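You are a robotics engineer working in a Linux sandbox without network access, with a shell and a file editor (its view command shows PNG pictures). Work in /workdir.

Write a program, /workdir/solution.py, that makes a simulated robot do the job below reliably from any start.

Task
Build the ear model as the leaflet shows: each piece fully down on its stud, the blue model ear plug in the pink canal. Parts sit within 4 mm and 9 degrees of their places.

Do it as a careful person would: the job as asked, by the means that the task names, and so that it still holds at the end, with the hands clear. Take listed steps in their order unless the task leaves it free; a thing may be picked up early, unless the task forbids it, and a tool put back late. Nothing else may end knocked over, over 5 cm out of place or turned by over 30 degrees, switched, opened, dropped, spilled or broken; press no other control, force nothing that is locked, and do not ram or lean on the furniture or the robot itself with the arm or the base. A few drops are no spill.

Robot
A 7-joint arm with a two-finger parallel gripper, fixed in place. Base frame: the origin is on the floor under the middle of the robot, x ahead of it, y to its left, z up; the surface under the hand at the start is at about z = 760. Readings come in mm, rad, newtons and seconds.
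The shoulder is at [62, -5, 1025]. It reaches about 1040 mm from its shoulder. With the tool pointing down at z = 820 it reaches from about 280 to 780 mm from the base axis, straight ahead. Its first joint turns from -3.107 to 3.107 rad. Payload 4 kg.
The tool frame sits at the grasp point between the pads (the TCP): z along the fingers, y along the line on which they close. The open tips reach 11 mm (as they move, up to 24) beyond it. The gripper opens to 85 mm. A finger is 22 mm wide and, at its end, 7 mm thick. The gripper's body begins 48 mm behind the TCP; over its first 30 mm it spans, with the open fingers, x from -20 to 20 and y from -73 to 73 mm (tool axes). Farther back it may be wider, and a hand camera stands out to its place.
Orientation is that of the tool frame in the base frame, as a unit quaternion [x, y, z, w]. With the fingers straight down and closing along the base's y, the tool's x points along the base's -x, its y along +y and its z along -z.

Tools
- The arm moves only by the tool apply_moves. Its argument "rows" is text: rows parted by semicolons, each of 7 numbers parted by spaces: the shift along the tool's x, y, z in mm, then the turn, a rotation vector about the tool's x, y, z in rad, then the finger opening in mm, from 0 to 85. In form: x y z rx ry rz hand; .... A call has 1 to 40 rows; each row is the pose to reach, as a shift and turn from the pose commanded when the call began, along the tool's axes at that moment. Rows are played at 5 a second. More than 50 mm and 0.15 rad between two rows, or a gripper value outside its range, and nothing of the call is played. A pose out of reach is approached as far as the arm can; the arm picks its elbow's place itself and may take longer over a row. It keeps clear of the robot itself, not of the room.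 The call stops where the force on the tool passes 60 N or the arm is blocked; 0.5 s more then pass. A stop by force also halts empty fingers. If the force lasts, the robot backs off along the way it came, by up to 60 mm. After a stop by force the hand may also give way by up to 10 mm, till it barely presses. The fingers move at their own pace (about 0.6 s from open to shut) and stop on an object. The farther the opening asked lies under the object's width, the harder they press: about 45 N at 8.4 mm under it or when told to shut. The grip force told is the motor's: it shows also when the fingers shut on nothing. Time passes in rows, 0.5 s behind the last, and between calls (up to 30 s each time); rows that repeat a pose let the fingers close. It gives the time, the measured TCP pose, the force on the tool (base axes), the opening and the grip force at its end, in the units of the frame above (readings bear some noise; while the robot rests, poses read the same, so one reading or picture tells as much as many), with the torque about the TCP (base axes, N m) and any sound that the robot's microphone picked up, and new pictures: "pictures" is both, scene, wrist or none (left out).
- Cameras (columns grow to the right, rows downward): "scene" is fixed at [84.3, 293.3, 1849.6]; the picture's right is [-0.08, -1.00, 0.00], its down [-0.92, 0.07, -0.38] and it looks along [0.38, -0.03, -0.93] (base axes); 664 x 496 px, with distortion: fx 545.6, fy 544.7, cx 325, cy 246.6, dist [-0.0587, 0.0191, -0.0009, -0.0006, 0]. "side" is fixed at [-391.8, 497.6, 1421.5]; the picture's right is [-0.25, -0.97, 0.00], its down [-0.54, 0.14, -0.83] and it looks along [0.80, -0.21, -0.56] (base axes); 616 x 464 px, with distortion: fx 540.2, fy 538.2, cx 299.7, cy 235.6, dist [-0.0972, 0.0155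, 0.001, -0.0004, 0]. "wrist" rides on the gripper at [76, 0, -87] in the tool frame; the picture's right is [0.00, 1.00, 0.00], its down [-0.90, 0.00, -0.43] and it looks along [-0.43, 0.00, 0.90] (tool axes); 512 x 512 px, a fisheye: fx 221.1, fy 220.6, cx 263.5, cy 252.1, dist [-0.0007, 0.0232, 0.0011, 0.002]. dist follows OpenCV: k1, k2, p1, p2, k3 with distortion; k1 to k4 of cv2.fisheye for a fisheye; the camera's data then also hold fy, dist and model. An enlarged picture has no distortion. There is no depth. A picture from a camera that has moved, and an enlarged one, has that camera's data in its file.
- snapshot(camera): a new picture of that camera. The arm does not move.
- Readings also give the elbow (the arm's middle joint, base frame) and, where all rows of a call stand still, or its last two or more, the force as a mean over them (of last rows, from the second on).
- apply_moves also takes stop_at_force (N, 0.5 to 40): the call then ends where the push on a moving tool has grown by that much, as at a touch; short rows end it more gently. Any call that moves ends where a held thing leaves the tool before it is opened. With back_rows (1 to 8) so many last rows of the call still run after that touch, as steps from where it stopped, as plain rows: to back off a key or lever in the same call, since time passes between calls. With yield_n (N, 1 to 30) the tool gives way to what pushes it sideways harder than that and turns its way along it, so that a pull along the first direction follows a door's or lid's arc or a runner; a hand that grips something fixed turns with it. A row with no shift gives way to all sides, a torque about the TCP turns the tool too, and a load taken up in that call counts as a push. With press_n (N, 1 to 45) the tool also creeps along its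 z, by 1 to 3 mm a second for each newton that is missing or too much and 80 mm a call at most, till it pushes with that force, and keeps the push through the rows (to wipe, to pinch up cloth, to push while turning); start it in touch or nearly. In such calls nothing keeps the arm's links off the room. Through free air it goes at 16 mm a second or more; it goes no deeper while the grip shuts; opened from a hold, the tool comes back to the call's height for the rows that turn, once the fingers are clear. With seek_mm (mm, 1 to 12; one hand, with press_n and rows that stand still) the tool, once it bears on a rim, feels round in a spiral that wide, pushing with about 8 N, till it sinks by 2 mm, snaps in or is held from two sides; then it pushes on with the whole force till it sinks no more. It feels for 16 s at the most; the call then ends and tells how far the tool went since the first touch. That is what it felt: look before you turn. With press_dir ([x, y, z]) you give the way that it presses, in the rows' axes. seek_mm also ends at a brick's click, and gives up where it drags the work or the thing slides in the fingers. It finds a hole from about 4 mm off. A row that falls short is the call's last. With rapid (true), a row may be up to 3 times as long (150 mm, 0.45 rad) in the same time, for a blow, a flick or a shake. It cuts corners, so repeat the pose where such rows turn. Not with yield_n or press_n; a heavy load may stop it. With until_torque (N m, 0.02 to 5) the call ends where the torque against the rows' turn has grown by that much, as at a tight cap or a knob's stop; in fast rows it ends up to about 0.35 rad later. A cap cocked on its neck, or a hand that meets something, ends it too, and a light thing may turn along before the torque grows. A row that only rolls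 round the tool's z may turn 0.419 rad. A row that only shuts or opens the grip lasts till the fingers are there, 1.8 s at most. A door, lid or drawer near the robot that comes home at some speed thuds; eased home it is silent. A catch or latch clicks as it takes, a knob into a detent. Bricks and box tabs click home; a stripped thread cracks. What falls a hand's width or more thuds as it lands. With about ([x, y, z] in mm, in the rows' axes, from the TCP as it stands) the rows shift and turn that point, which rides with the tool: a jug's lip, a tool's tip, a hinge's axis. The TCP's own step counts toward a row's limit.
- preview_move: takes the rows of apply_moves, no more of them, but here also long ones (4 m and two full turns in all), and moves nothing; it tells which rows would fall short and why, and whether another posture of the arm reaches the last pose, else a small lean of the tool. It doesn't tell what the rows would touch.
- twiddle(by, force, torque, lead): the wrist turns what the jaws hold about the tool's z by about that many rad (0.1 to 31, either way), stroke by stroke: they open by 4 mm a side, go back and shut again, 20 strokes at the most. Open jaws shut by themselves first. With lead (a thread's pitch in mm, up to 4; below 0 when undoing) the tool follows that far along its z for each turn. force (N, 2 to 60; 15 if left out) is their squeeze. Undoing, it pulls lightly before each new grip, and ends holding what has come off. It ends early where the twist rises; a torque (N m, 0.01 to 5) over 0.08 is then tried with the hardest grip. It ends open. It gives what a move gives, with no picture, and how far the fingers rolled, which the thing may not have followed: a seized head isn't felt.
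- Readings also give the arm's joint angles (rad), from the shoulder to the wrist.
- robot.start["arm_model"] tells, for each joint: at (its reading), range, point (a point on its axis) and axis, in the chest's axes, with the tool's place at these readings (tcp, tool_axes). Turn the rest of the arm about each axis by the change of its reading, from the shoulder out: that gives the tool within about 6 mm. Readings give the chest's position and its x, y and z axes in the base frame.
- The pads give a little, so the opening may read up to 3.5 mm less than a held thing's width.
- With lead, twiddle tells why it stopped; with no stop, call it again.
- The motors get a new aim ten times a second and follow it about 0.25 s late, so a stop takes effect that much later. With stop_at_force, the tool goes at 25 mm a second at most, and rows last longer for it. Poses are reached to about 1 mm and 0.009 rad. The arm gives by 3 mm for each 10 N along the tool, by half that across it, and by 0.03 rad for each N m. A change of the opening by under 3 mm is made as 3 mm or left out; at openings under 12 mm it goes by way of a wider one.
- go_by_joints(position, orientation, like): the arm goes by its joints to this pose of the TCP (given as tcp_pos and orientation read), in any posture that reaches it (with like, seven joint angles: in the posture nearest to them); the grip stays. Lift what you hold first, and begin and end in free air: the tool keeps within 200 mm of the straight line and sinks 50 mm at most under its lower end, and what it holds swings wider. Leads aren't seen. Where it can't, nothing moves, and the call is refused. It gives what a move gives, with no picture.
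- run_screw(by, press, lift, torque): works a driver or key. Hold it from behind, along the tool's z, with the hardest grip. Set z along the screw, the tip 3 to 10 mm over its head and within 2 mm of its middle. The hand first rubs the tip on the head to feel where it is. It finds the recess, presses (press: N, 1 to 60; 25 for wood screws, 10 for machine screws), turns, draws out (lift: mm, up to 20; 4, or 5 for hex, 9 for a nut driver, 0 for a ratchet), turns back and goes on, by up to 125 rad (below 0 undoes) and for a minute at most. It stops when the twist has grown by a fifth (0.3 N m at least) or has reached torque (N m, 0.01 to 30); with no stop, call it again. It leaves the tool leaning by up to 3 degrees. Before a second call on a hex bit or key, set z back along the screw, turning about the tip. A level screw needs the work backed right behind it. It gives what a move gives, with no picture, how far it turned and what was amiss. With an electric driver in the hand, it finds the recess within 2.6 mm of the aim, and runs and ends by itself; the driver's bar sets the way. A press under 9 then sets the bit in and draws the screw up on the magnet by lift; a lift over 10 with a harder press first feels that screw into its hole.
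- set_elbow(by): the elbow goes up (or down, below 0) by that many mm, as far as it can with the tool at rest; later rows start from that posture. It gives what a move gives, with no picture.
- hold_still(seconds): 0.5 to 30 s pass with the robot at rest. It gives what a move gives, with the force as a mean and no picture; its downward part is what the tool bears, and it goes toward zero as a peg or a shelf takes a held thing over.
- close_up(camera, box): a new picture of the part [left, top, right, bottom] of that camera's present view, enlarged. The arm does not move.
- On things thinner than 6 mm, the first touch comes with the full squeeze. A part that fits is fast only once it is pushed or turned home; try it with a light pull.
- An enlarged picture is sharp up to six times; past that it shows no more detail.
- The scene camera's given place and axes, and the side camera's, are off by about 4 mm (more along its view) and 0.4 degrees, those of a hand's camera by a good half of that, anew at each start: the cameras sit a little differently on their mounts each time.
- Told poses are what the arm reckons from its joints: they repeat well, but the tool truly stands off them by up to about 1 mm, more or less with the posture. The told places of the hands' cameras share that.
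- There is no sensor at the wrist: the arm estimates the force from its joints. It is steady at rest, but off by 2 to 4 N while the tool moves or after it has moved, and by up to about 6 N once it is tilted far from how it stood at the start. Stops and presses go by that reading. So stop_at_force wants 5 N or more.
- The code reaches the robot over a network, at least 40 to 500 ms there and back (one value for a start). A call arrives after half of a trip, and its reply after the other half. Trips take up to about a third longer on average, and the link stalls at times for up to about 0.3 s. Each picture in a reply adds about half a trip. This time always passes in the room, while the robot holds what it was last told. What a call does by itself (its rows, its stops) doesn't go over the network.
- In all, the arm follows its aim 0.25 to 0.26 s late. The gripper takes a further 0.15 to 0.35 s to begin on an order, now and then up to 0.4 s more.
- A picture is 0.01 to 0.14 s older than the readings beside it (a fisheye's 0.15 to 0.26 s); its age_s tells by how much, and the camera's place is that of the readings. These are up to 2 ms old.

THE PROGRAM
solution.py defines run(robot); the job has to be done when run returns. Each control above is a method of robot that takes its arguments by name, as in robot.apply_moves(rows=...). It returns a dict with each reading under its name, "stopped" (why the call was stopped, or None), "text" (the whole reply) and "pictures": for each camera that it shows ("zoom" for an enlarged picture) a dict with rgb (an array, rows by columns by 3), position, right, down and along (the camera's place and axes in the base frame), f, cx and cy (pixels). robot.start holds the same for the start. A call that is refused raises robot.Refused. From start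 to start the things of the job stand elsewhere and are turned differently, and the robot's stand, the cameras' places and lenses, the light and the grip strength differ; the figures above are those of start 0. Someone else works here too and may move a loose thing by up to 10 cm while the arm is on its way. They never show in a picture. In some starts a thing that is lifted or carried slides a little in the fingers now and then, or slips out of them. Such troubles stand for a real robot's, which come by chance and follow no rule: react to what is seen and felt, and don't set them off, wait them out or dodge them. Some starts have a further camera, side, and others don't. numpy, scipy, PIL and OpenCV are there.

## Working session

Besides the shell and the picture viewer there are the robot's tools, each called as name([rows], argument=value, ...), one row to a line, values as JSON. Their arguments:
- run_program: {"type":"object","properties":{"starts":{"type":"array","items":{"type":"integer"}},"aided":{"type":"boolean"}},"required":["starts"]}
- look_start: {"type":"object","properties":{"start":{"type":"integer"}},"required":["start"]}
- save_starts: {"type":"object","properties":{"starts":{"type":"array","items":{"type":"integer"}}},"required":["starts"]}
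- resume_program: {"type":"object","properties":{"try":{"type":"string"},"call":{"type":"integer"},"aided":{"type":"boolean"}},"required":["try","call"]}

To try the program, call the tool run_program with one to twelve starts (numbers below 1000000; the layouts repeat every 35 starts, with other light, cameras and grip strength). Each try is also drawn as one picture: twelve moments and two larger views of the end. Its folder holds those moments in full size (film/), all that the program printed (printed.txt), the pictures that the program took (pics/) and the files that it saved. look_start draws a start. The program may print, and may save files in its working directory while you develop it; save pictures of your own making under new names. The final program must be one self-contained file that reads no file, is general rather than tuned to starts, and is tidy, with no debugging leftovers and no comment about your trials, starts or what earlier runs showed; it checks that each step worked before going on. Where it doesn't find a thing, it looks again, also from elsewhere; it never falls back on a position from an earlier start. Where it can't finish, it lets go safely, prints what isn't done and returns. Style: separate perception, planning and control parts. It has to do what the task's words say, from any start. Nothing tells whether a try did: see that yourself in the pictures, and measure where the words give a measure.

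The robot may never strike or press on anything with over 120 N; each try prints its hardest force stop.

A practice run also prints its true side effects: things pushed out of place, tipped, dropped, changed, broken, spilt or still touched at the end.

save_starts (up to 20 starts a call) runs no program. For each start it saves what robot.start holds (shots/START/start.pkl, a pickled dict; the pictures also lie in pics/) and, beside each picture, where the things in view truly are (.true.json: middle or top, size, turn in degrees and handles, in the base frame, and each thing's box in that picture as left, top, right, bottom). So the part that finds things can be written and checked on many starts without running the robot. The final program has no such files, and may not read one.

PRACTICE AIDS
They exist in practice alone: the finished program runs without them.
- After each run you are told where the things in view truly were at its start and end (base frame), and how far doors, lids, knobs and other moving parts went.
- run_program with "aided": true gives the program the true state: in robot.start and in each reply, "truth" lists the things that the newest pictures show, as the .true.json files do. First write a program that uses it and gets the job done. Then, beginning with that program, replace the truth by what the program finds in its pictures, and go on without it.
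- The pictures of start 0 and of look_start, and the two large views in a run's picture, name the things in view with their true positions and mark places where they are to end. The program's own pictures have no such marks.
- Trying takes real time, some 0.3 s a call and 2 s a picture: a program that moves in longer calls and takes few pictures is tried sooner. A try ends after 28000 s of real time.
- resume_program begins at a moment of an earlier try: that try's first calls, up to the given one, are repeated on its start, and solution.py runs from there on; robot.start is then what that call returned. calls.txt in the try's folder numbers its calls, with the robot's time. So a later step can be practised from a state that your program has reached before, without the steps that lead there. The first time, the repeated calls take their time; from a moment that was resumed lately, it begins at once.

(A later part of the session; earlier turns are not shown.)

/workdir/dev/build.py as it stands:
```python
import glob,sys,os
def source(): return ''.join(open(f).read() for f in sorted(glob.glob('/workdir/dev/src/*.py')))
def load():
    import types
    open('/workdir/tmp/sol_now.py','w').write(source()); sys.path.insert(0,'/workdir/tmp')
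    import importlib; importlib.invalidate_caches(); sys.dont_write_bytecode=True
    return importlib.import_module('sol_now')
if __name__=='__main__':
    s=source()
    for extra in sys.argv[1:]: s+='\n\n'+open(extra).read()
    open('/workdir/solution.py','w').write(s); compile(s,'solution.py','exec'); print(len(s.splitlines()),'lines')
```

```bash
cd /workdir && cat dev/src/40_reach.py dev/src/50_arm.py dev/collect.py dev/data.py; cut -c1-160 dev/src/21_kit_data.py | head -40
```

```text
# ======================================================================
# Planning: what the arm reaches, its routes, and where to look from
# ======================================================================

TABLE_HEIGHT = 760.0
SHOULDER = np.array([60.0, 0.0, 1025.0])
UPPER_ARM, FOREARM, HAND_LENGTH = 420.8, 314.4, 309.5
# The part of each joint's range that is used, clear of its stops and of singular postures.
JOINT_LOW = np.array([-2.5, 0.12, -1.0, 0.22, -1.9, 0.22, -2.85])
JOINT_HIGH = np.array([2.5, 2.0, 1.0, 2.5, 1.9, 1.95, 2.85])
JOINT_MARGIN = np.array([0.3, 0.2, 0.3, 0.15, 0.6, 0.25, 0.4])


def posture(tool):
    """The joint angles for a tool pose with the elbow at its highest; None if too far."""
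    x, y, z = tool[:3, 3] - HAND_LENGTH * tool[:3, 2] - SHOULDER
    bend = (x * x + y * y + z * z - UPPER_ARM ** 2 - FOREARM ** 2) / (2 * UPPER_ARM * FOREARM)
    if abs(bend) > 1:
        return None
    heading, elbow = np.arctan2(y, x), np.arccos(bend)
    lift = np.arctan2(np.hypot(x, y), z) - np.arctan2(FOREARM * np.sin(elbow), UPPER_ARM + FOREARM * bend)
    hand = (turn(z=heading) @ turn(y=lift + elbow))[:3, :3].T @ tool[:3, :3]
    return np.array([heading, lift, 0, elbow, -np.arctan2(hand[1, 2], hand[0, 2]),
                     np.arccos(np.clip(hand[2, 2], -1, 1)), wrap(np.pi - np.arctan2(hand[2, 1], -hand[2, 0]))])


def strain(*tools):
    """0 for poses that are all reached with ease, more near a limit, infinite beyond one."""
    worst = 0.0
    for joints in map(posture, tools):
        room = -1 if joints is None else np.min(
            np.minimum(joints - JOINT_LOW, JOINT_HIGH - joints) / JOINT_MARGIN)
        if room < 0:
            return np.inf
        worst = max(worst, 1 - room)
    return worst


def bearing(position):
    return np.arctan2(position[1] - SHOULDER[1], position[0] - SHOULDER[0])


def lean_of(tool):
    return np.arccos(np.clip(-tool[2, 2], -1, 1))


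def hand_pose(position, roll=0.0, lean=(0.0, 0.0)):
    """A tool pose. At roll 0 the camera is on the far side; the lean is outward and leftward."""
    return (shift(*position) @ turn(z=bearing(position)) @ turn(lean[1], -lean[0])
            @ turn(z=roll + np.pi) @ POINTING_DOWN)


def roll_and_lean(tool, last_joint):
    """The inverse of hand_pose, with the roll on the same side as the last joint's angle."""
    local = turn(z=-bearing(tool[:3, 3])) @ tool
    leaning = turn_onto(-UP, local[:3, 2])
    roll = yaw_of(inverse(leaning) @ local @ POINTING_DOWN) - np.pi
    vector = rotation_vector(leaning)
    return np.array([last_joint + wrap(roll - last_joint), -vector[1], vector[0]])


def raised(tool, body, floor):
    """The pose, lifted if need be so that the body's points (tool frame) stay above the floor."""
    return shift(z=max(0, floor - apply(tool, body)[:, 2].min())) @ tool


def route(start, last_joint, end, floor, body):
    """Poses from above the start to above the end that keep the body over the floor."""
    first, last = roll_and_lean(start, last_joint), roll_and_lean(end, posture(end)[6])
    nearest = min(400, *(np.linalg.norm(p[:2, 3] - SHOULDER[:2]) for p in (start, end)))
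    distance, angle = difference(start, end)
    poses = []
    for share in np.linspace(0, 1, 2 + int(max(distance / 40, angle / 0.11, abs(last - first)[0] / 0.11))):
        position = start[:3, 3] + share * (end[:3, 3] - start[:3, 3])
        outward = position[:2] - SHOULDER[:2]
        position[:2] = SHOULDER[:2] + unit(outward) * max(np.linalg.norm(outward), nearest)
        roll, *lean = first + share * (last - first)
        tool = raised(hand_pose(position, roll, lean), body, floor)
        while posture(tool) is None or posture(tool)[3] < 0.9 * JOINT_LOW[3]:
            tool = shift(*-2 * unit(tool[:3, 3] - HAND_LENGTH * tool[:3, 2] - SHOULDER)) @ tool
        poses.append(tool)
    return poses


def turning_point(start, end):
    """An easy place between two poses for rolling the upright hand."""
    middle = (start[:3, 3] + end[:3, 3]) / 2
    outward = middle[:2] - SHOULDER[:2]
    place = SHOULDER[:2] + unit(outward) * np.clip(np.linalg.norm(outward), 300 + 0.7 * max(middle[2] - 860, 0), 620)
    return np.array([*place, middle[2]])


def trespass(tool, gap, zone):
    """How far the hand sticks out of the zone that is known to hold nothing tall.

    Higher up it may stand out farther, as things round the zone lean away from it.
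    """
    points = apply(tool, hand_corners(gap))
    allowed = np.minimum(25 + 0.6 * (points[:, 2] - TABLE_HEIGHT), 140)
    return max(0.0, np.max((points[:, :2] @ zone[:, :2].T + zone[:, 2]).max(1) - allowed))


def zone_round(*places):
    """The half planes of the smallest convex zone round the robot and these places."""
    return ConvexHull(np.vstack([SHOULDER[:2], *(np.atleast_2d(p)[:, :2] for p in places)])).equations


def viewpoint(target, radius, camera_offset, zone, floor, now, roll=None, side_lean=0.0):
    """A tool pose that shows a disc round the target, from about this offset to it."""
    roll_now = roll_and_lean(now, 0.0)[0]
    rolls = [roll_now, *np.arange(-2.4, 2.5, 0.6)] if roll is None else [roll]
    outward = turn(z=bearing(target))[:3, 0]
    rim = ring(target, radius)
    choices = [(abs(pull) / 25 + abs(lean) / 0.25 + 0.3 * abs(roll - roll_now) + 0.2 * abs(roll), pull, lean, roll)
               for pull in (0, -30, -60, -100, 30, 60, 100, 150, 220)
               for lean in (0, -0.2, -0.4, 0.2, 0.4, 0.6) for roll in rolls]
    best, least = None, np.inf
    for cost, pull, lean, roll in sorted(choices):
        if cost > least:
            break
        tool = hand_pose(target + camera_offset - pull * outward, roll, (lean, side_lean))
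        tool = raised(tool @ shift(*-CAMERA_MOUNT[:3, 3]), hand_corners(FULL_GAP), floor)
        camera = tool @ CAMERA_MOUNT
        cost += (2 * strain(tool) + trespass(tool, FULL_GAP, zone) / 4
                 + 12 * np.mean(behind_hand(tool, FULL_GAP, camera[:3, 3], rim))
                 + 12 * np.mean(unit(apply(inverse(camera), rim))[:, 2] < np.cos(WIDEST_SIGHT - 4 * DEG)))
        if cost < least:
            best, least = tool, cost
    return best


# ======================================================================
# Control: moving the arm and taking pictures
# ======================================================================

class Trouble(Exception):
    """A step did not work; the caller looks again and tries anew."""


class Arm:
    """Moves the tool to poses in the base frame and takes views with the hand's camera."""

    def __init__(self, robot):
        self.robot = robot
        self.reading = robot.start
        self.opening = min(robot.start['finger_gap'], FULL_GAP)
        self.lens = robot.start['pictures']['wrist']
        self.mount_error = np.eye(4)
        self.told_offsets = []

    @property
    def tool(self):
        return pose(Rotation.from_quat(self.reading['orientation']).as_matrix(), self.reading['tcp_pos'])

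    @property
    def gap(self):
        return self.reading['finger_gap']

    @property
    def joints(self):
        return np.array(self.reading['joint angles'])

    def follow(self, poses, step=40.0, rest=1, **options):
        """Goes through the poses; gives the reason if the robot stopped short, else None."""
        rows, previous = [], self.tool
        for goal in poses:
            distance, angle = difference(previous, goal)
            count = max(1, int(np.ceil(max(distance / step, angle / 0.125))))
            relative = inverse(previous) @ goal
            whole = np.r_[relative[:3, 3], rotation_vector(relative)]
            rows += [previous @ twist(whole * k / count) for k in range(1, count + 1)]
            previous = goal
        rows += [previous] * rest
        for first in range(0, len(rows), 40):
            moves = [inverse(self.tool) @ row for row in rows[first:first + 40]]
            text = ';'.join(' '.join(f'{v:.4f}' for v in (*move[:3, 3], *rotation_vector(move), self.opening))
                            for move in moves)
            self.reading = self.robot.apply_moves(rows=text, **options)
            if self.reading['stopped']:
                return self.reading['stopped']
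        return None

    def move(self, *poses, step=40.0):
        """Goes through poses in free air."""
        stopped = self.follow(poses, step)
        distance, angle = difference(self.tool, poses[-1])
        if stopped or distance > 12 or angle > 0.08:
            raise Trouble(f'a move ended early ({stopped or "out of reach"})')

    def settle(self, goal):
        """Takes out what is left between the tool and a nearby pose."""
        for _ in range(3):
            distance, angle = difference(self.tool, goal)
            if distance < 0.5 and angle < 0.004:
                return
            self.move(goal)

    def set_fingers(self, opening):
        self.opening = float(np.clip(opening, 0, FULL_GAP))
        self.reading = self.robot.apply_moves(rows=';'.join([f'0 0 0 0 0 0 {self.opening:.1f}'] * 4))

    def travel(self, goal, floor, load=None):
        """Goes to a pose, rising so that the hand and its load (tool frame) pass over the floor."""
        body = hand_corners(self.gap) if load is None else np.vstack([hand_corners(self.gap), load])
        step = 45 if load is None else 32
        roll_now, roll = roll_and_lean(self.tool, self.joints[6])[0], roll_and_lean(goal, posture(goal)[6])[0]
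        if abs(roll - roll_now) > 1.2 or np.abs(self.joints[[2, 4]] - posture(self.tool)[[2, 4]]).max() > 0.5:
            place = turning_point(self.tool, goal)
            before, after = (raised(hand_pose(place, angle), body, floor + 25)
                             for angle in (np.clip(roll_now, -2.95, 2.95), np.clip(roll, -2.95, 2.95)))
            self.cross(before, floor, body, step)
            self.swing(after)
        self.cross(goal, floor, body, step)

    def cross(self, goal, floor, body, step):
        """Goes up, across and down, pausing at the corners so as not to cut them."""
        poses = route(self.tool, self.joints[6], goal, floor, body)
        rise = poses[:1] * 2 if difference(self.tool, poses[0])[0] > 5 else []
        sink = [poses[-1], poses[-1], goal] if difference(goal, poses[-1])[0] > 5 else [goal]
        self.move(*rise, *poses[1:-1], *sink, step=step)

    def swing(self, goal):
        """Turns the joints straight to a pose's plain posture; if refused, rows do the turning."""
        try:
            self.reading = self.robot.go_by_joints(
                position=goal[:3, 3].tolist(), like=posture(goal).tolist(),
                orientation=Rotation.from_matrix(goal[:3, :3]).as_quat().tolist())
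        except self.robot.Refused:
            return
        if self.reading['stopped']:
            raise Trouble(f'a move ended early ({self.reading["stopped"]})')

    def hand_view(self, picture):
        """A view of the hand's camera, placed by the tool's pose and the calibrated mount."""
        told = told_pose(picture)
        self.told_offsets.append(told[:3, 3] - (self.tool @ CAMERA_MOUNT)[:3, 3])
        camera = shift(*-np.median(self.told_offsets, axis=0)) @ told
        return View(picture, camera @ self.mount_error, camera @ inverse(CAMERA_MOUNT), self.gap)

    def look(self, points):
        """An enlarged view of the hand's camera that takes in these points."""
        lens = View(self.lens, self.tool @ CAMERA_MOUNT @ self.mount_error)
        pixels = lens.project(points)
        middle, half = (pixels.max(0) + pixels.min(0)) / 2, max(np.ptp(pixels, axis=0).max() / 2, 30)
        while np.linalg.norm(np.abs(middle - lens.centre) + half) > WIDEST_SIGHT * lens.focal[0]:
            middle, half = middle + 0.01 * (lens.centre - middle), max(0.985 * half, 30)
        box = [int(round(v)) for v in (*(middle - half), *(middle + half))]
        return self.hand_view(self.robot.close_up(camera='wrist', box=box)['pictures']['zoom'])

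    def snapshot(self, camera):
        picture = self.robot.snapshot(camera=camera)['pictures'][camera]
        return self.hand_view(picture) if camera == 'wrist' else View(picture)
import pickle, time
def run(robot):
    arm=Arm(robot); log=dict(survey=[],close={},calib=[]); edges=PrintEdges()
    def keep(v): return dict(picture=v.picture,camera=v.camera,tool=v.tool,gap=v.gap)
    views=[arm.hand_view(p) if c=='wrist' else View(p) for c,p in robot.start['pictures'].items()]
    sc,plate=max((find_plate(v,shift(400,0,782),500) for v in views),key=lambda r:r[0])
    TR={t['name']:t for t in robot.start['truth']}
    zone=zone_round(apply(plate,with_height(BOARD+(0,30)))); floor=830
    def go(T):
        arm.travel(T,floor); q=posture(T); log.setdefault('q',[]).append((arm.joints,q,difference(arm.tool,T)))
    def up(v):
        for t in v: TR[t['name']]=t
    r0=np.sign(arm.joints[6]); cal=[]
    for i,(x,sl,roll) in enumerate([(0,(0,0),1.6*r0),(-70,(70,0),1.6*r0),(70,(-70,-40),0),(-70,(60,-50),0),(0,(0,-80),-1.6*r0),(70,(-70,30),-1.6*r0)]):
        t=apply(plate,[x,0,0]); T=viewpoint(t,90,plate[:3,:3]@[*sl,330 if i==0 else 190],zone,floor,arm.tool,[roll]); go(T)
        v=arm.look(ring(t,170 if i==0 else 100)); cal.append(v); log['calib'].append(keep(v))
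        if i==0: sc,plate=search_plate(v,plate,30,np.arange(-4,4.1,.5)*DEG,2)
    t0=time.time(); plate,arm.mount_error,share=calibrate(edges,cal,plate); b=TR['ear model base']
    print('plate',np.round(plate[:3,3],2),round(yaw_of(plate)/DEG,2),round(tilt_of(plate)/DEG,2),b['centre'],b['yaw'],'mount',np.round(arm.mount_error[:3,3],2),np.round(rotation_vector(arm.mount_error)/DEG,2),share,time.time()-t0)
    sv=[]
    for x,y in [(-350,-20),(-350,170),(-115,160),(115,160),(350,170),(350,-20),(0,-50)]:
        t=apply(plate,[x,y,-14]); go(viewpoint(t,140,np.array([0,0,330.]),zone,floor,arm.tool)); v=arm.look(ring(t,170)); sv.append(v); log['survey'].append(keep(v))
    board=find_board(sv,plate); print('board',np.round(board[:3,3],1),yaw_of(board)/DEG)
    for p in KIT:
        if p.name not in TR: print('missing',p.name); continue
        t=np.array(TR[p.name]['centre'],float); z=zone_round(apply(board,with_height(BOARD)),t); L=[]
        far=np.hypot(*t[:2])>780
        if not (TR[p.name].get('tilt') or far or np.random.rand()<.4): continue
        inward=np.arctan2(*(plate[:2,3]*.6-t[:2])[::-1])
        for k,(a,s) in enumerate([(0,0),(1.1,85),(-1.1,85)]):
            T=viewpoint(t,p.radius+8,np.array([s*np.cos(inward+a),s*np.sin(inward+a),165]),z,floor,arm.tool); go(T)
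            L.append(keep(arm.look(ring(t,p.radius+22))))
        log['close'][p.name]=L
    log.update(plate=plate,board=board,truth=TR,mount=arm.mount_error); pickle.dump(log,open('log.pkl','wb'))
import sys; sys.path.insert(0,'/workdir/dev')
import build,time,pickle,json,glob; S=build.load()
from sol_now import *
from mont import mont
PK={p.name:p for p in KIT}
def V(d): return View(d['picture'],d['camera'],d['tool'],d['gap'])
def logs(pat='runs/010*'):
    for f in sorted(glob.glob(pat+'/log.pkl')): yield f.split('/')[1],pickle.load(open(f,'rb'))


# The pieces in the leaflet's order of assembly.
KIT = [
    Piece('cochlea', colour=(186, 83, 71), seat=(101, -26, 0), stud_angle=0,
          rounding=3, outline='''
        -15.3,23.5 -16.4,22.7 -17.7,21.0 -18.1,19.7 -18.6,10.8 -18.9,9.3 -18.9,6.1 -19.2,4.5
        -19.2,3.0 -17.6,-0.6 -17.6,-3.0 -17.0,-6.1 -16.2,-8.3 -14.7,-11.0 -12.3,-14.0 -10.0,-16.1
        -6.6,-18.0 -3.7,-19.0 -0.6,-19.6 2.5,-19.6 4.8,-19.2 7.8,-18.3 11.2,-16.4 14.2,-14.0
        16.6,-10.9 18.0,-8.2 18.8,-6.0 19.4,-2.9 19.4,0.1 18.8,3.9 18.0,6.1 16.2,9.5 14.2,11.9
        12.5,13.4 9.9,15.2 6.3,16.7 2.5,17.5 0.2,17.5 -3.7,16.9 -6.0,16.1 -7.3,16.3 -8.0,17.4
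        -8.1,19.9 -8.3,20.6 -9.4,22.4 -10.5,23.3 -11.8,23.9 -13.9,24.0''', relief='''
        UOIFFHHGIMS OLJMRTSNIJM JJPYbccYPIH GNWcgihfXMF GQZeknmjcPG GQZflonkdPH GOYdikkhYMH
        HLUZbeeZQJI IIOSSTSNJIM IHIJJJJJKOT JHHIJJKNRWa KJIKMPRVZdg'''),
    Piece('balance organ', colour=(58, 123, 123), seat=(86, 19, 0), stud_angle=90,
          rounding=3, outline='''
        15.8,48.8 15.1,49.0 12.2,48.8 10.9,48.4 9.0,47.1 6.5,44.3 3.4,38.6 2.6,37.9 1.5,37.6
        0.3,37.8 -0.5,38.5 -1.4,39.9 -3.5,42.1 -4.7,42.8 -7.6,43.6 -10.6,43.6 -13.6,42.8
        -16.4,41.7 -19.0,40.0 -20.0,39.0 -21.4,37.1 -22.6,34.4 -23.4,30.6 -23.5,25.1 -23.4,22.7
        -23.1,20.4 -22.0,15.8 -20.3,12.4 -18.5,9.9 -15.3,6.4 -13.4,4.7 -12.9,3.9 -12.7,2.8
        -13.8,-1.2 -14.1,-4.2 -13.6,-7.2 -12.5,-10.0 -11.7,-11.2 -10.1,-12.9 -8.3,-14.2 -5.6,-15.5
        -3.3,-15.9 -0.3,-15.8 1.9,-15.3 3.9,-14.3 6.3,-12.5 8.2,-10.2 9.5,-7.4 10.2,-4.3 10.7,-3.3
        11.4,-2.7 14.3,-1.0 19.5,1.4 21.9,2.1 28.9,3.5 31.7,4.7 34.0,6.5 35.3,8.3 35.9,9.7
        36.3,11.1 36.5,14.1 36.3,16.3 35.2,19.1 33.8,20.7 32.6,21.6 30.6,22.4 27.4,22.9 26.4,23.4
        25.7,24.2 25.4,25.3 26.7,30.1 27.1,33.1 26.9,36.9 25.8,39.8 24.2,42.4 21.7,45.4 18.6,47.7''', relief='''
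        QMGFIHINRTUV OKKUXSJKORST MINYbXNKLNPQ KHMXZXSOMLMN IJOVXWVUSROK HNUVVVVUVVTL HTWVVUUTTUTL
        IUWVUUTSQONJ JUVUTTTSPNMM ITUTQQTTRONP JPSSONTUSNNQ LKLNLLQTPKNR OMLMMLKLJKOS'''),
    Piece('throat tube', colour=(157, 92, 66), seat=(53, -53, 0), stud_angle=-42,
          rounding=3, outline='''
        -31.8,34.2 -32.8,32.5 -32.9,30.4 -32.7,29.1 -26.7,19.8 -22.1,13.2 -18.2,8.3 -11.7,1.2
        1.5,-11.6 13.5,-22.1 15.4,-23.5 16.7,-24.1 19.6,-24.8 22.6,-24.8 25.5,-23.9 27.4,-22.8
        28.6,-21.8 29.9,-20.0 31.0,-18.1 31.5,-15.9 31.7,-13.7 31.6,-12.2 31.0,-10.1 30.0,-8.1
        28.6,-6.3 25.5,-4.1 16.8,-0.1 11.1,3.0 6.4,6.1 1.9,9.5 -5.0,15.0 -10.4,19.9 -15.0,24.4
        -23.8,33.7 -25.5,35.1 -26.8,35.7 -28.8,35.8 -30.7,35.1''', relief='''
        NNNNNNLKIIIHH NNNNNLKJKQTQJ NNNNLKJLRWWTL NNNLKJLSWWUQJ NMLKJMSVTQMKJ MLKJMSURMJJKL
        LJIMTTPKIJKLM IIKSTOJJKLMNN GJRTNJJKMNNNN GOTNJJLMNNNNN KSNJJLMNNNNNN IKJJLMNNNNNNN'''),
    Piece('nerve', colour=(225, 187, 55), seat=(134, 5, 0), stud_angle=10,
          rounding=3, outline='''
        18.3,3.4 18.1,5.6 17.6,6.9 16.8,8.1 15.2,9.4 13.9,10.0 12.5,10.4 11.0,10.4 3.9,9.6
        -1.6,8.8 -9.3,6.6 -11.0,6.4 -14.3,6.4 -16.0,6.6 -23.1,7.9 -30.1,8.8 -31.3,8.6 -31.8,8.3
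```

```bash
cd /workdir && cat tmp/g.py dev/t_loc.py dev/t_base.py; ls runs; cat shots/0/pics/*scene.true.json | head -60
```

```text
import sys; sys.path.insert(0,'/workdir/dev')
import build,time; S=build.load()
from sol_now import *
from mont import mont
K={p.name.split()[0]:p for p in KIT}
def clearance(boxes,pts):
    d=np.maximum(boxes[:,None,0]-pts,pts-boxes[:,None,1]); 
    return (np.linalg.norm(np.maximum(d,0),axis=2)+np.minimum(d.max(2),0)).min()
def pinches(p):
    rim=resample(p.outline,.5); N=outward_normals(rim,2); out=[]
    for th in np.arange(0,180,3)*DEG:
        R=turn(z=th)[:2,:2]; q=rim@R; n=N@R
        for u in np.arange(q[:,0].min()-8,q[:,0].max()+8,1.5):
            k=np.flatnonzero(abs(q[:,0]-u)<10.5); y=q[k,1]; w=np.ptp(y)
            if w>76: continue
            A=k[y>y.max()-.15]; B=k[y<y.min()+.15]
            d=q[A,None]-q[None,B]; d=unit(d); ang=np.arccos(np.minimum((d*n[A,None]).sum(2),-(d*n[None,B]).sum(2)).clip(-1,1))
            ang=np.maximum(ang,np.arccos(d[...,1]))
            i,j=np.unravel_index(ang.argmin(),ang.shape); c=(q[A[i],0]+q[B[j],0])/2
            edge=max(abs(q[A[i],0]-u),abs(q[B[j],0]-u))
            if ang.min()<25*DEG: out.append((th,u,(y.max()+y.min())/2,w,ang.min(),c,edge,(p.middle[:2]@R)[0]))
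    return out
def best(p,placed):
    obs=np.vstack([apply(inverse(p.seat)@q.seat,q.cloud) for q in placed]+[np.array([[500,500,0.]])]); obs=obs[(np.linalg.norm(obs-p.middle,axis=1)<90)|(obs[:,0]==500)]; res=[]
    for th,u,mid,w,ang,c,edge,m in pinches(p):
        for h in (4,7,9.5):
            G=turn(z=th)@shift(u,mid,h)@POINTING_DOWN@shift(z=-tip_reach(w)); cl=clearance(gripper_boxes(w+4),apply(inverse(G),obs))
            cost=ang/DEG/6+abs(c)/10+abs(c-m)/15+max(0,edge-7)/2+(h-4)/4+max(0,2.5-cl)*2
            res.append((cost,th/DEG,u,w,h,ang/DEG,c,edge,cl,G))
    res.sort(key=lambda r:r[0]); out=[]
    for r in res:
        if all(abs(wrap(2*(r[1]-o[1])*DEG))>40*DEG for o in out): out.append(r)
    return out[:3]
ims=[]
for name,before in [('cochlea',''),('cochlea','balance'),('balance',''),('balance','cochlea'),('throat','cochlea balance'),('nerve','cochlea balance throat'),('stirrup','cochlea balance throat'),('stirrup','cochlea balance throat anvil'),('anvil','cochlea balance throat'),('anvil','cochlea balance throat stirrup'),('hammer','throat stirrup anvil'),('hammer','throat stirrup anvil eardrum'),('eardrum','throat stirrup anvil'),('eardrum','throat stirrup anvil hammer'),('narrow','throat hammer eardrum'),('narrow','throat hammer eardrum wide'),('wide','hammer eardrum'),('wide','hammer eardrum narrow'),('outer','wide narrow'),('model','wide narrow outer')]:
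    p=K[name]; pl=[K[b] for b in before.split()]; B=best(p,pl); print(name,'|',before)
    im=np.full((300,300,3),255,np.uint8); f=lambda P:((P[:,:2]-p.seat[:2,3]-p.middle[:2])*[2.4,-2.4]+150).round().astype(np.int32)
    for q in pl+[p]: cv2.fillPoly(im,[f(q.outline+q.seat[:2,3])],tuple(q.colour[::-1]*.9))
    for r,col in zip(B[:2],[(0,0,0),(0,0,255)]):
        print('    cost %.1f th %d u %.1f w %.1f h %.1f ang %.0f c %.1f edge %.1f clear %.1f'%r[:9])
        for b in gripper_boxes(r[3]+4)[[0,1,3,4]]: cv2.polylines(im,[f(apply(p.seat@r[9],with_height(rectangle(*b[0,:2],*b[1,:2]))))],True,col)
    ims.append(im)
mont(ims,5)
import sys; sys.path.insert(0,'/workdir/dev')
from data import *
ims=[]; lab=[]
for n,L in logs():
    plate=L['plate']; cast=colour_cast([V(d) for d in L['calib']],plate)
    for k,ds in L['close'].items():
        p=PK[k]; t=L['truth'][k]; views=[V(d) for d in ds]; t0=time.time(); Sg=[]
        if len(sys.argv)>1 and not eval(sys.argv[1]): continue
        for v in views:
            v.screens=[(L['board'],np.array([[(-335,-150,-8),(335,150,-1.5)]]))]
            s=TopView(v,cast,plate,t['centre'],p.radius+30,.6).sightings(p); Sg+=s[:1]
        if len(Sg)<2: print(n,k,'no sightings',len(Sg)); continue
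        F,sh=locate(p,views,Sg); c=apply(F,(p.corners.min(0)+p.corners.max(0))/2)
        alt=[r for r in DEBUG if difference(r[2],F)[1]>.25 and not('wide' in k and difference(r[2]@turn(z=np.pi),F)[1]<.25)]
        print(f"{n[9:]:2} {k[:6]} sh {sh:.2f} merit {DEBUG[0][0]:.2f} alt {alt[0][0] if alt else 0:.2f} sight {min(s.score for s in Sg):.2f} d {np.round(c-t['centre'],1)} tilt {tilt_of(F)/DEG:.1f}/{t['tilt']} dyaw {wrap(np.arctan2(F[1,0],F[0,0])-t['yaw']*DEG)/DEG:.1f} {time.time()-t0:.1f}s")
        if t['tilt']>40 or sh<.7:
          for v in views:
            im=v.rgb[...,::-1].copy(); px=silhouette(p,F,v)[1]
            for q in px: cv2.circle(im,tuple(np.round(q).astype(int)),1,(0,0,255) if 'coch' not in k else (0,255,0),-1)
            x0,y0=(px.min(0)-20).clip(0).astype(int); x1,y1=(px.max(0)+20).astype(int); ims.append(im[y0:y1,x0:x1]); lab.append(n[9:])
if ims: mont(ims,6,(250,250),labels=lab)
import sys; sys.path.insert(0,'/workdir/dev')
import build,time,pickle,json,glob; S=build.load()
from sol_now import *
def truth0(s):
    return {t['name']:t for f in glob.glob(f'/workdir/shots/{s}/pics/*.true.json') for t in json.load(open(f))['things']}
if __name__=='__main__':
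  for s in range(35):
    st=pickle.load(open(f'shots/{s}/start.pkl','rb')); b=truth0(s)['ear model base']; o=''; t=time.time()
    for c,p in st['pictures'].items():
        tool=pose(Rotation.from_quat(st['orientation']).as_matrix(),st['tcp_pos']) if c=='wrist' else None
        sc,P=find_plate(View(p,tool=tool,gap=85),shift(400,0,782),500)
        o+=f" {c} {sc:.2f} e{np.linalg.norm(P[:2,3]-b['centre'][:2]):4.0f} a{wrap(yaw_of(P)-b['yaw']*DEG)/DEG:4.0f} |"
    print(s,b['centre'][2],np.round(np.array(st['chest position'])+st['arm_model']['point'][1]),np.round(st['tcp_pos']),o,round(time.time()-t,1))
003_start0
004_start9
005_start14
006_start14
007_start14
008_start14
009_start26
010_start1
010_start19
010_start22
010_start25
010_start28
010_start33
010_start6
010_start8
011_start1
012_start1
{"time_s": 0.0, "things": [{"name": "ear model base", "centre": [396.0, 226.0, 778.0], "size": [320.0, 166.0, 20.0], "yaw": -45.0, "tilt": 0, "foot_top_z": [768.0, 788.0], "box": [266, 224, 430, 391]}, {"name": "outer ear", "centre": [387.0, 469.0, 779.0], "size": [53.0, 129.0, 23.0], "yaw": -76.0, "tilt": 0, "foot_top_z": [768.0, 791.0], "box": [213, 285, 249, 346]}, {"name": "wide canal piece", "centre": [275.0, 419.0, 777.0], "size": [52.0, 42.0, 18.0], "yaw": -70.0, "tilt": 0, "foot_top_z": [768.0, 786.0], "box": [240, 355, 273, 386]}, {"name": "narrow canal piece", "centre": [756.0, 28.0, 769.0], "size": [35.0, 35.0, 18.0], "yaw": 162.0, "tilt": 0, "foot_top_z": [760.0, 778.0], "box": [412, 138, 429, 154]}, {"name": "eardrum", "centre": [454.0, 393.0, 776.0], "size": [20.0, 45.0, 17.0], "yaw": -174.0, "tilt": 0, "foot_top_z": [768.0, 785.0], "box": [255, 275, 277, 289]}, {"name": "hammer bone", "centre": [311.0, 594.0, 774.0], "size": [18.0, 46.0, 18.0], "yaw": 154.0, "tilt":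 16, "foot_top_z": [759.0, 790.0], "box": [157, 354, 180, 366]}, {"name": "anvil bone", "centre": [610.0, -111.0, 769.0], "size": [30.0, 42.0, 18.0], "yaw": 33.0, "tilt": 0, "foot_top_z": [760.0, 778.0], "box": [479, 194, 501, 209]}, {"name": "stirrup bone", "centre": [531.0, 315.0, 776.0], "size": [27.0, 27.0, 16.0], "yaw": 126.0, "tilt": 0, "foot_top_z": [768.0, 784.0], "box": [294, 239, 307, 254]}, {"name": "balance organ", "centre": [685.0, 203.0, 778.0], "size": [60.0, 65.0, 20.0], "yaw": 141.0, "tilt": 0, "foot_top_z": [768.0, 788.0], "box": [337, 165, 363, 191]}, {"name": "cochlea", "centre": [692.0, -63.0, 772.0], "size": [38.0, 43.0, 25.0], "yaw": -135.0, "tilt": 0, "foot_top_z": [760.0, 785.0], "box": [454, 157, 472, 177]}, {"name": "nerve", "centre": [215.0, 616.0, 769.0], "size": [51.0, 24.0, 17.0], "yaw": -102.0, "tilt": 0, "foot_top_z": [760.0, 777.0], "box": [144, 402, 171, 416]}, {"name": "throat tube", "centre": [524.0, -72.0, 774.0], "size": [65.0, 61.0, 18.0], "yaw": -23.0, "tilt": 16, "foot_top_z": [755.0, 794.0], "box": [465, 223, 499, 245]}, {"name": "model ear plug", "centre": [210.0, 488.0, 777.0], "size": [48.0, 22.0, 19.0], "yaw": 132.0, "tilt": 0, "foot_top_z": [768.0, 787.0], "box": [211, 396, 233, 418]}, {"name": "walnut work board", "centre": [424.0, 255.0, 764.0], "size": [670.0, 300.0, 8.0], "yaw": -45.0, "tilt": 0, "foot_top_z": [760.0, 768.0], "box": [167, 146, 486, 474]}]}
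```

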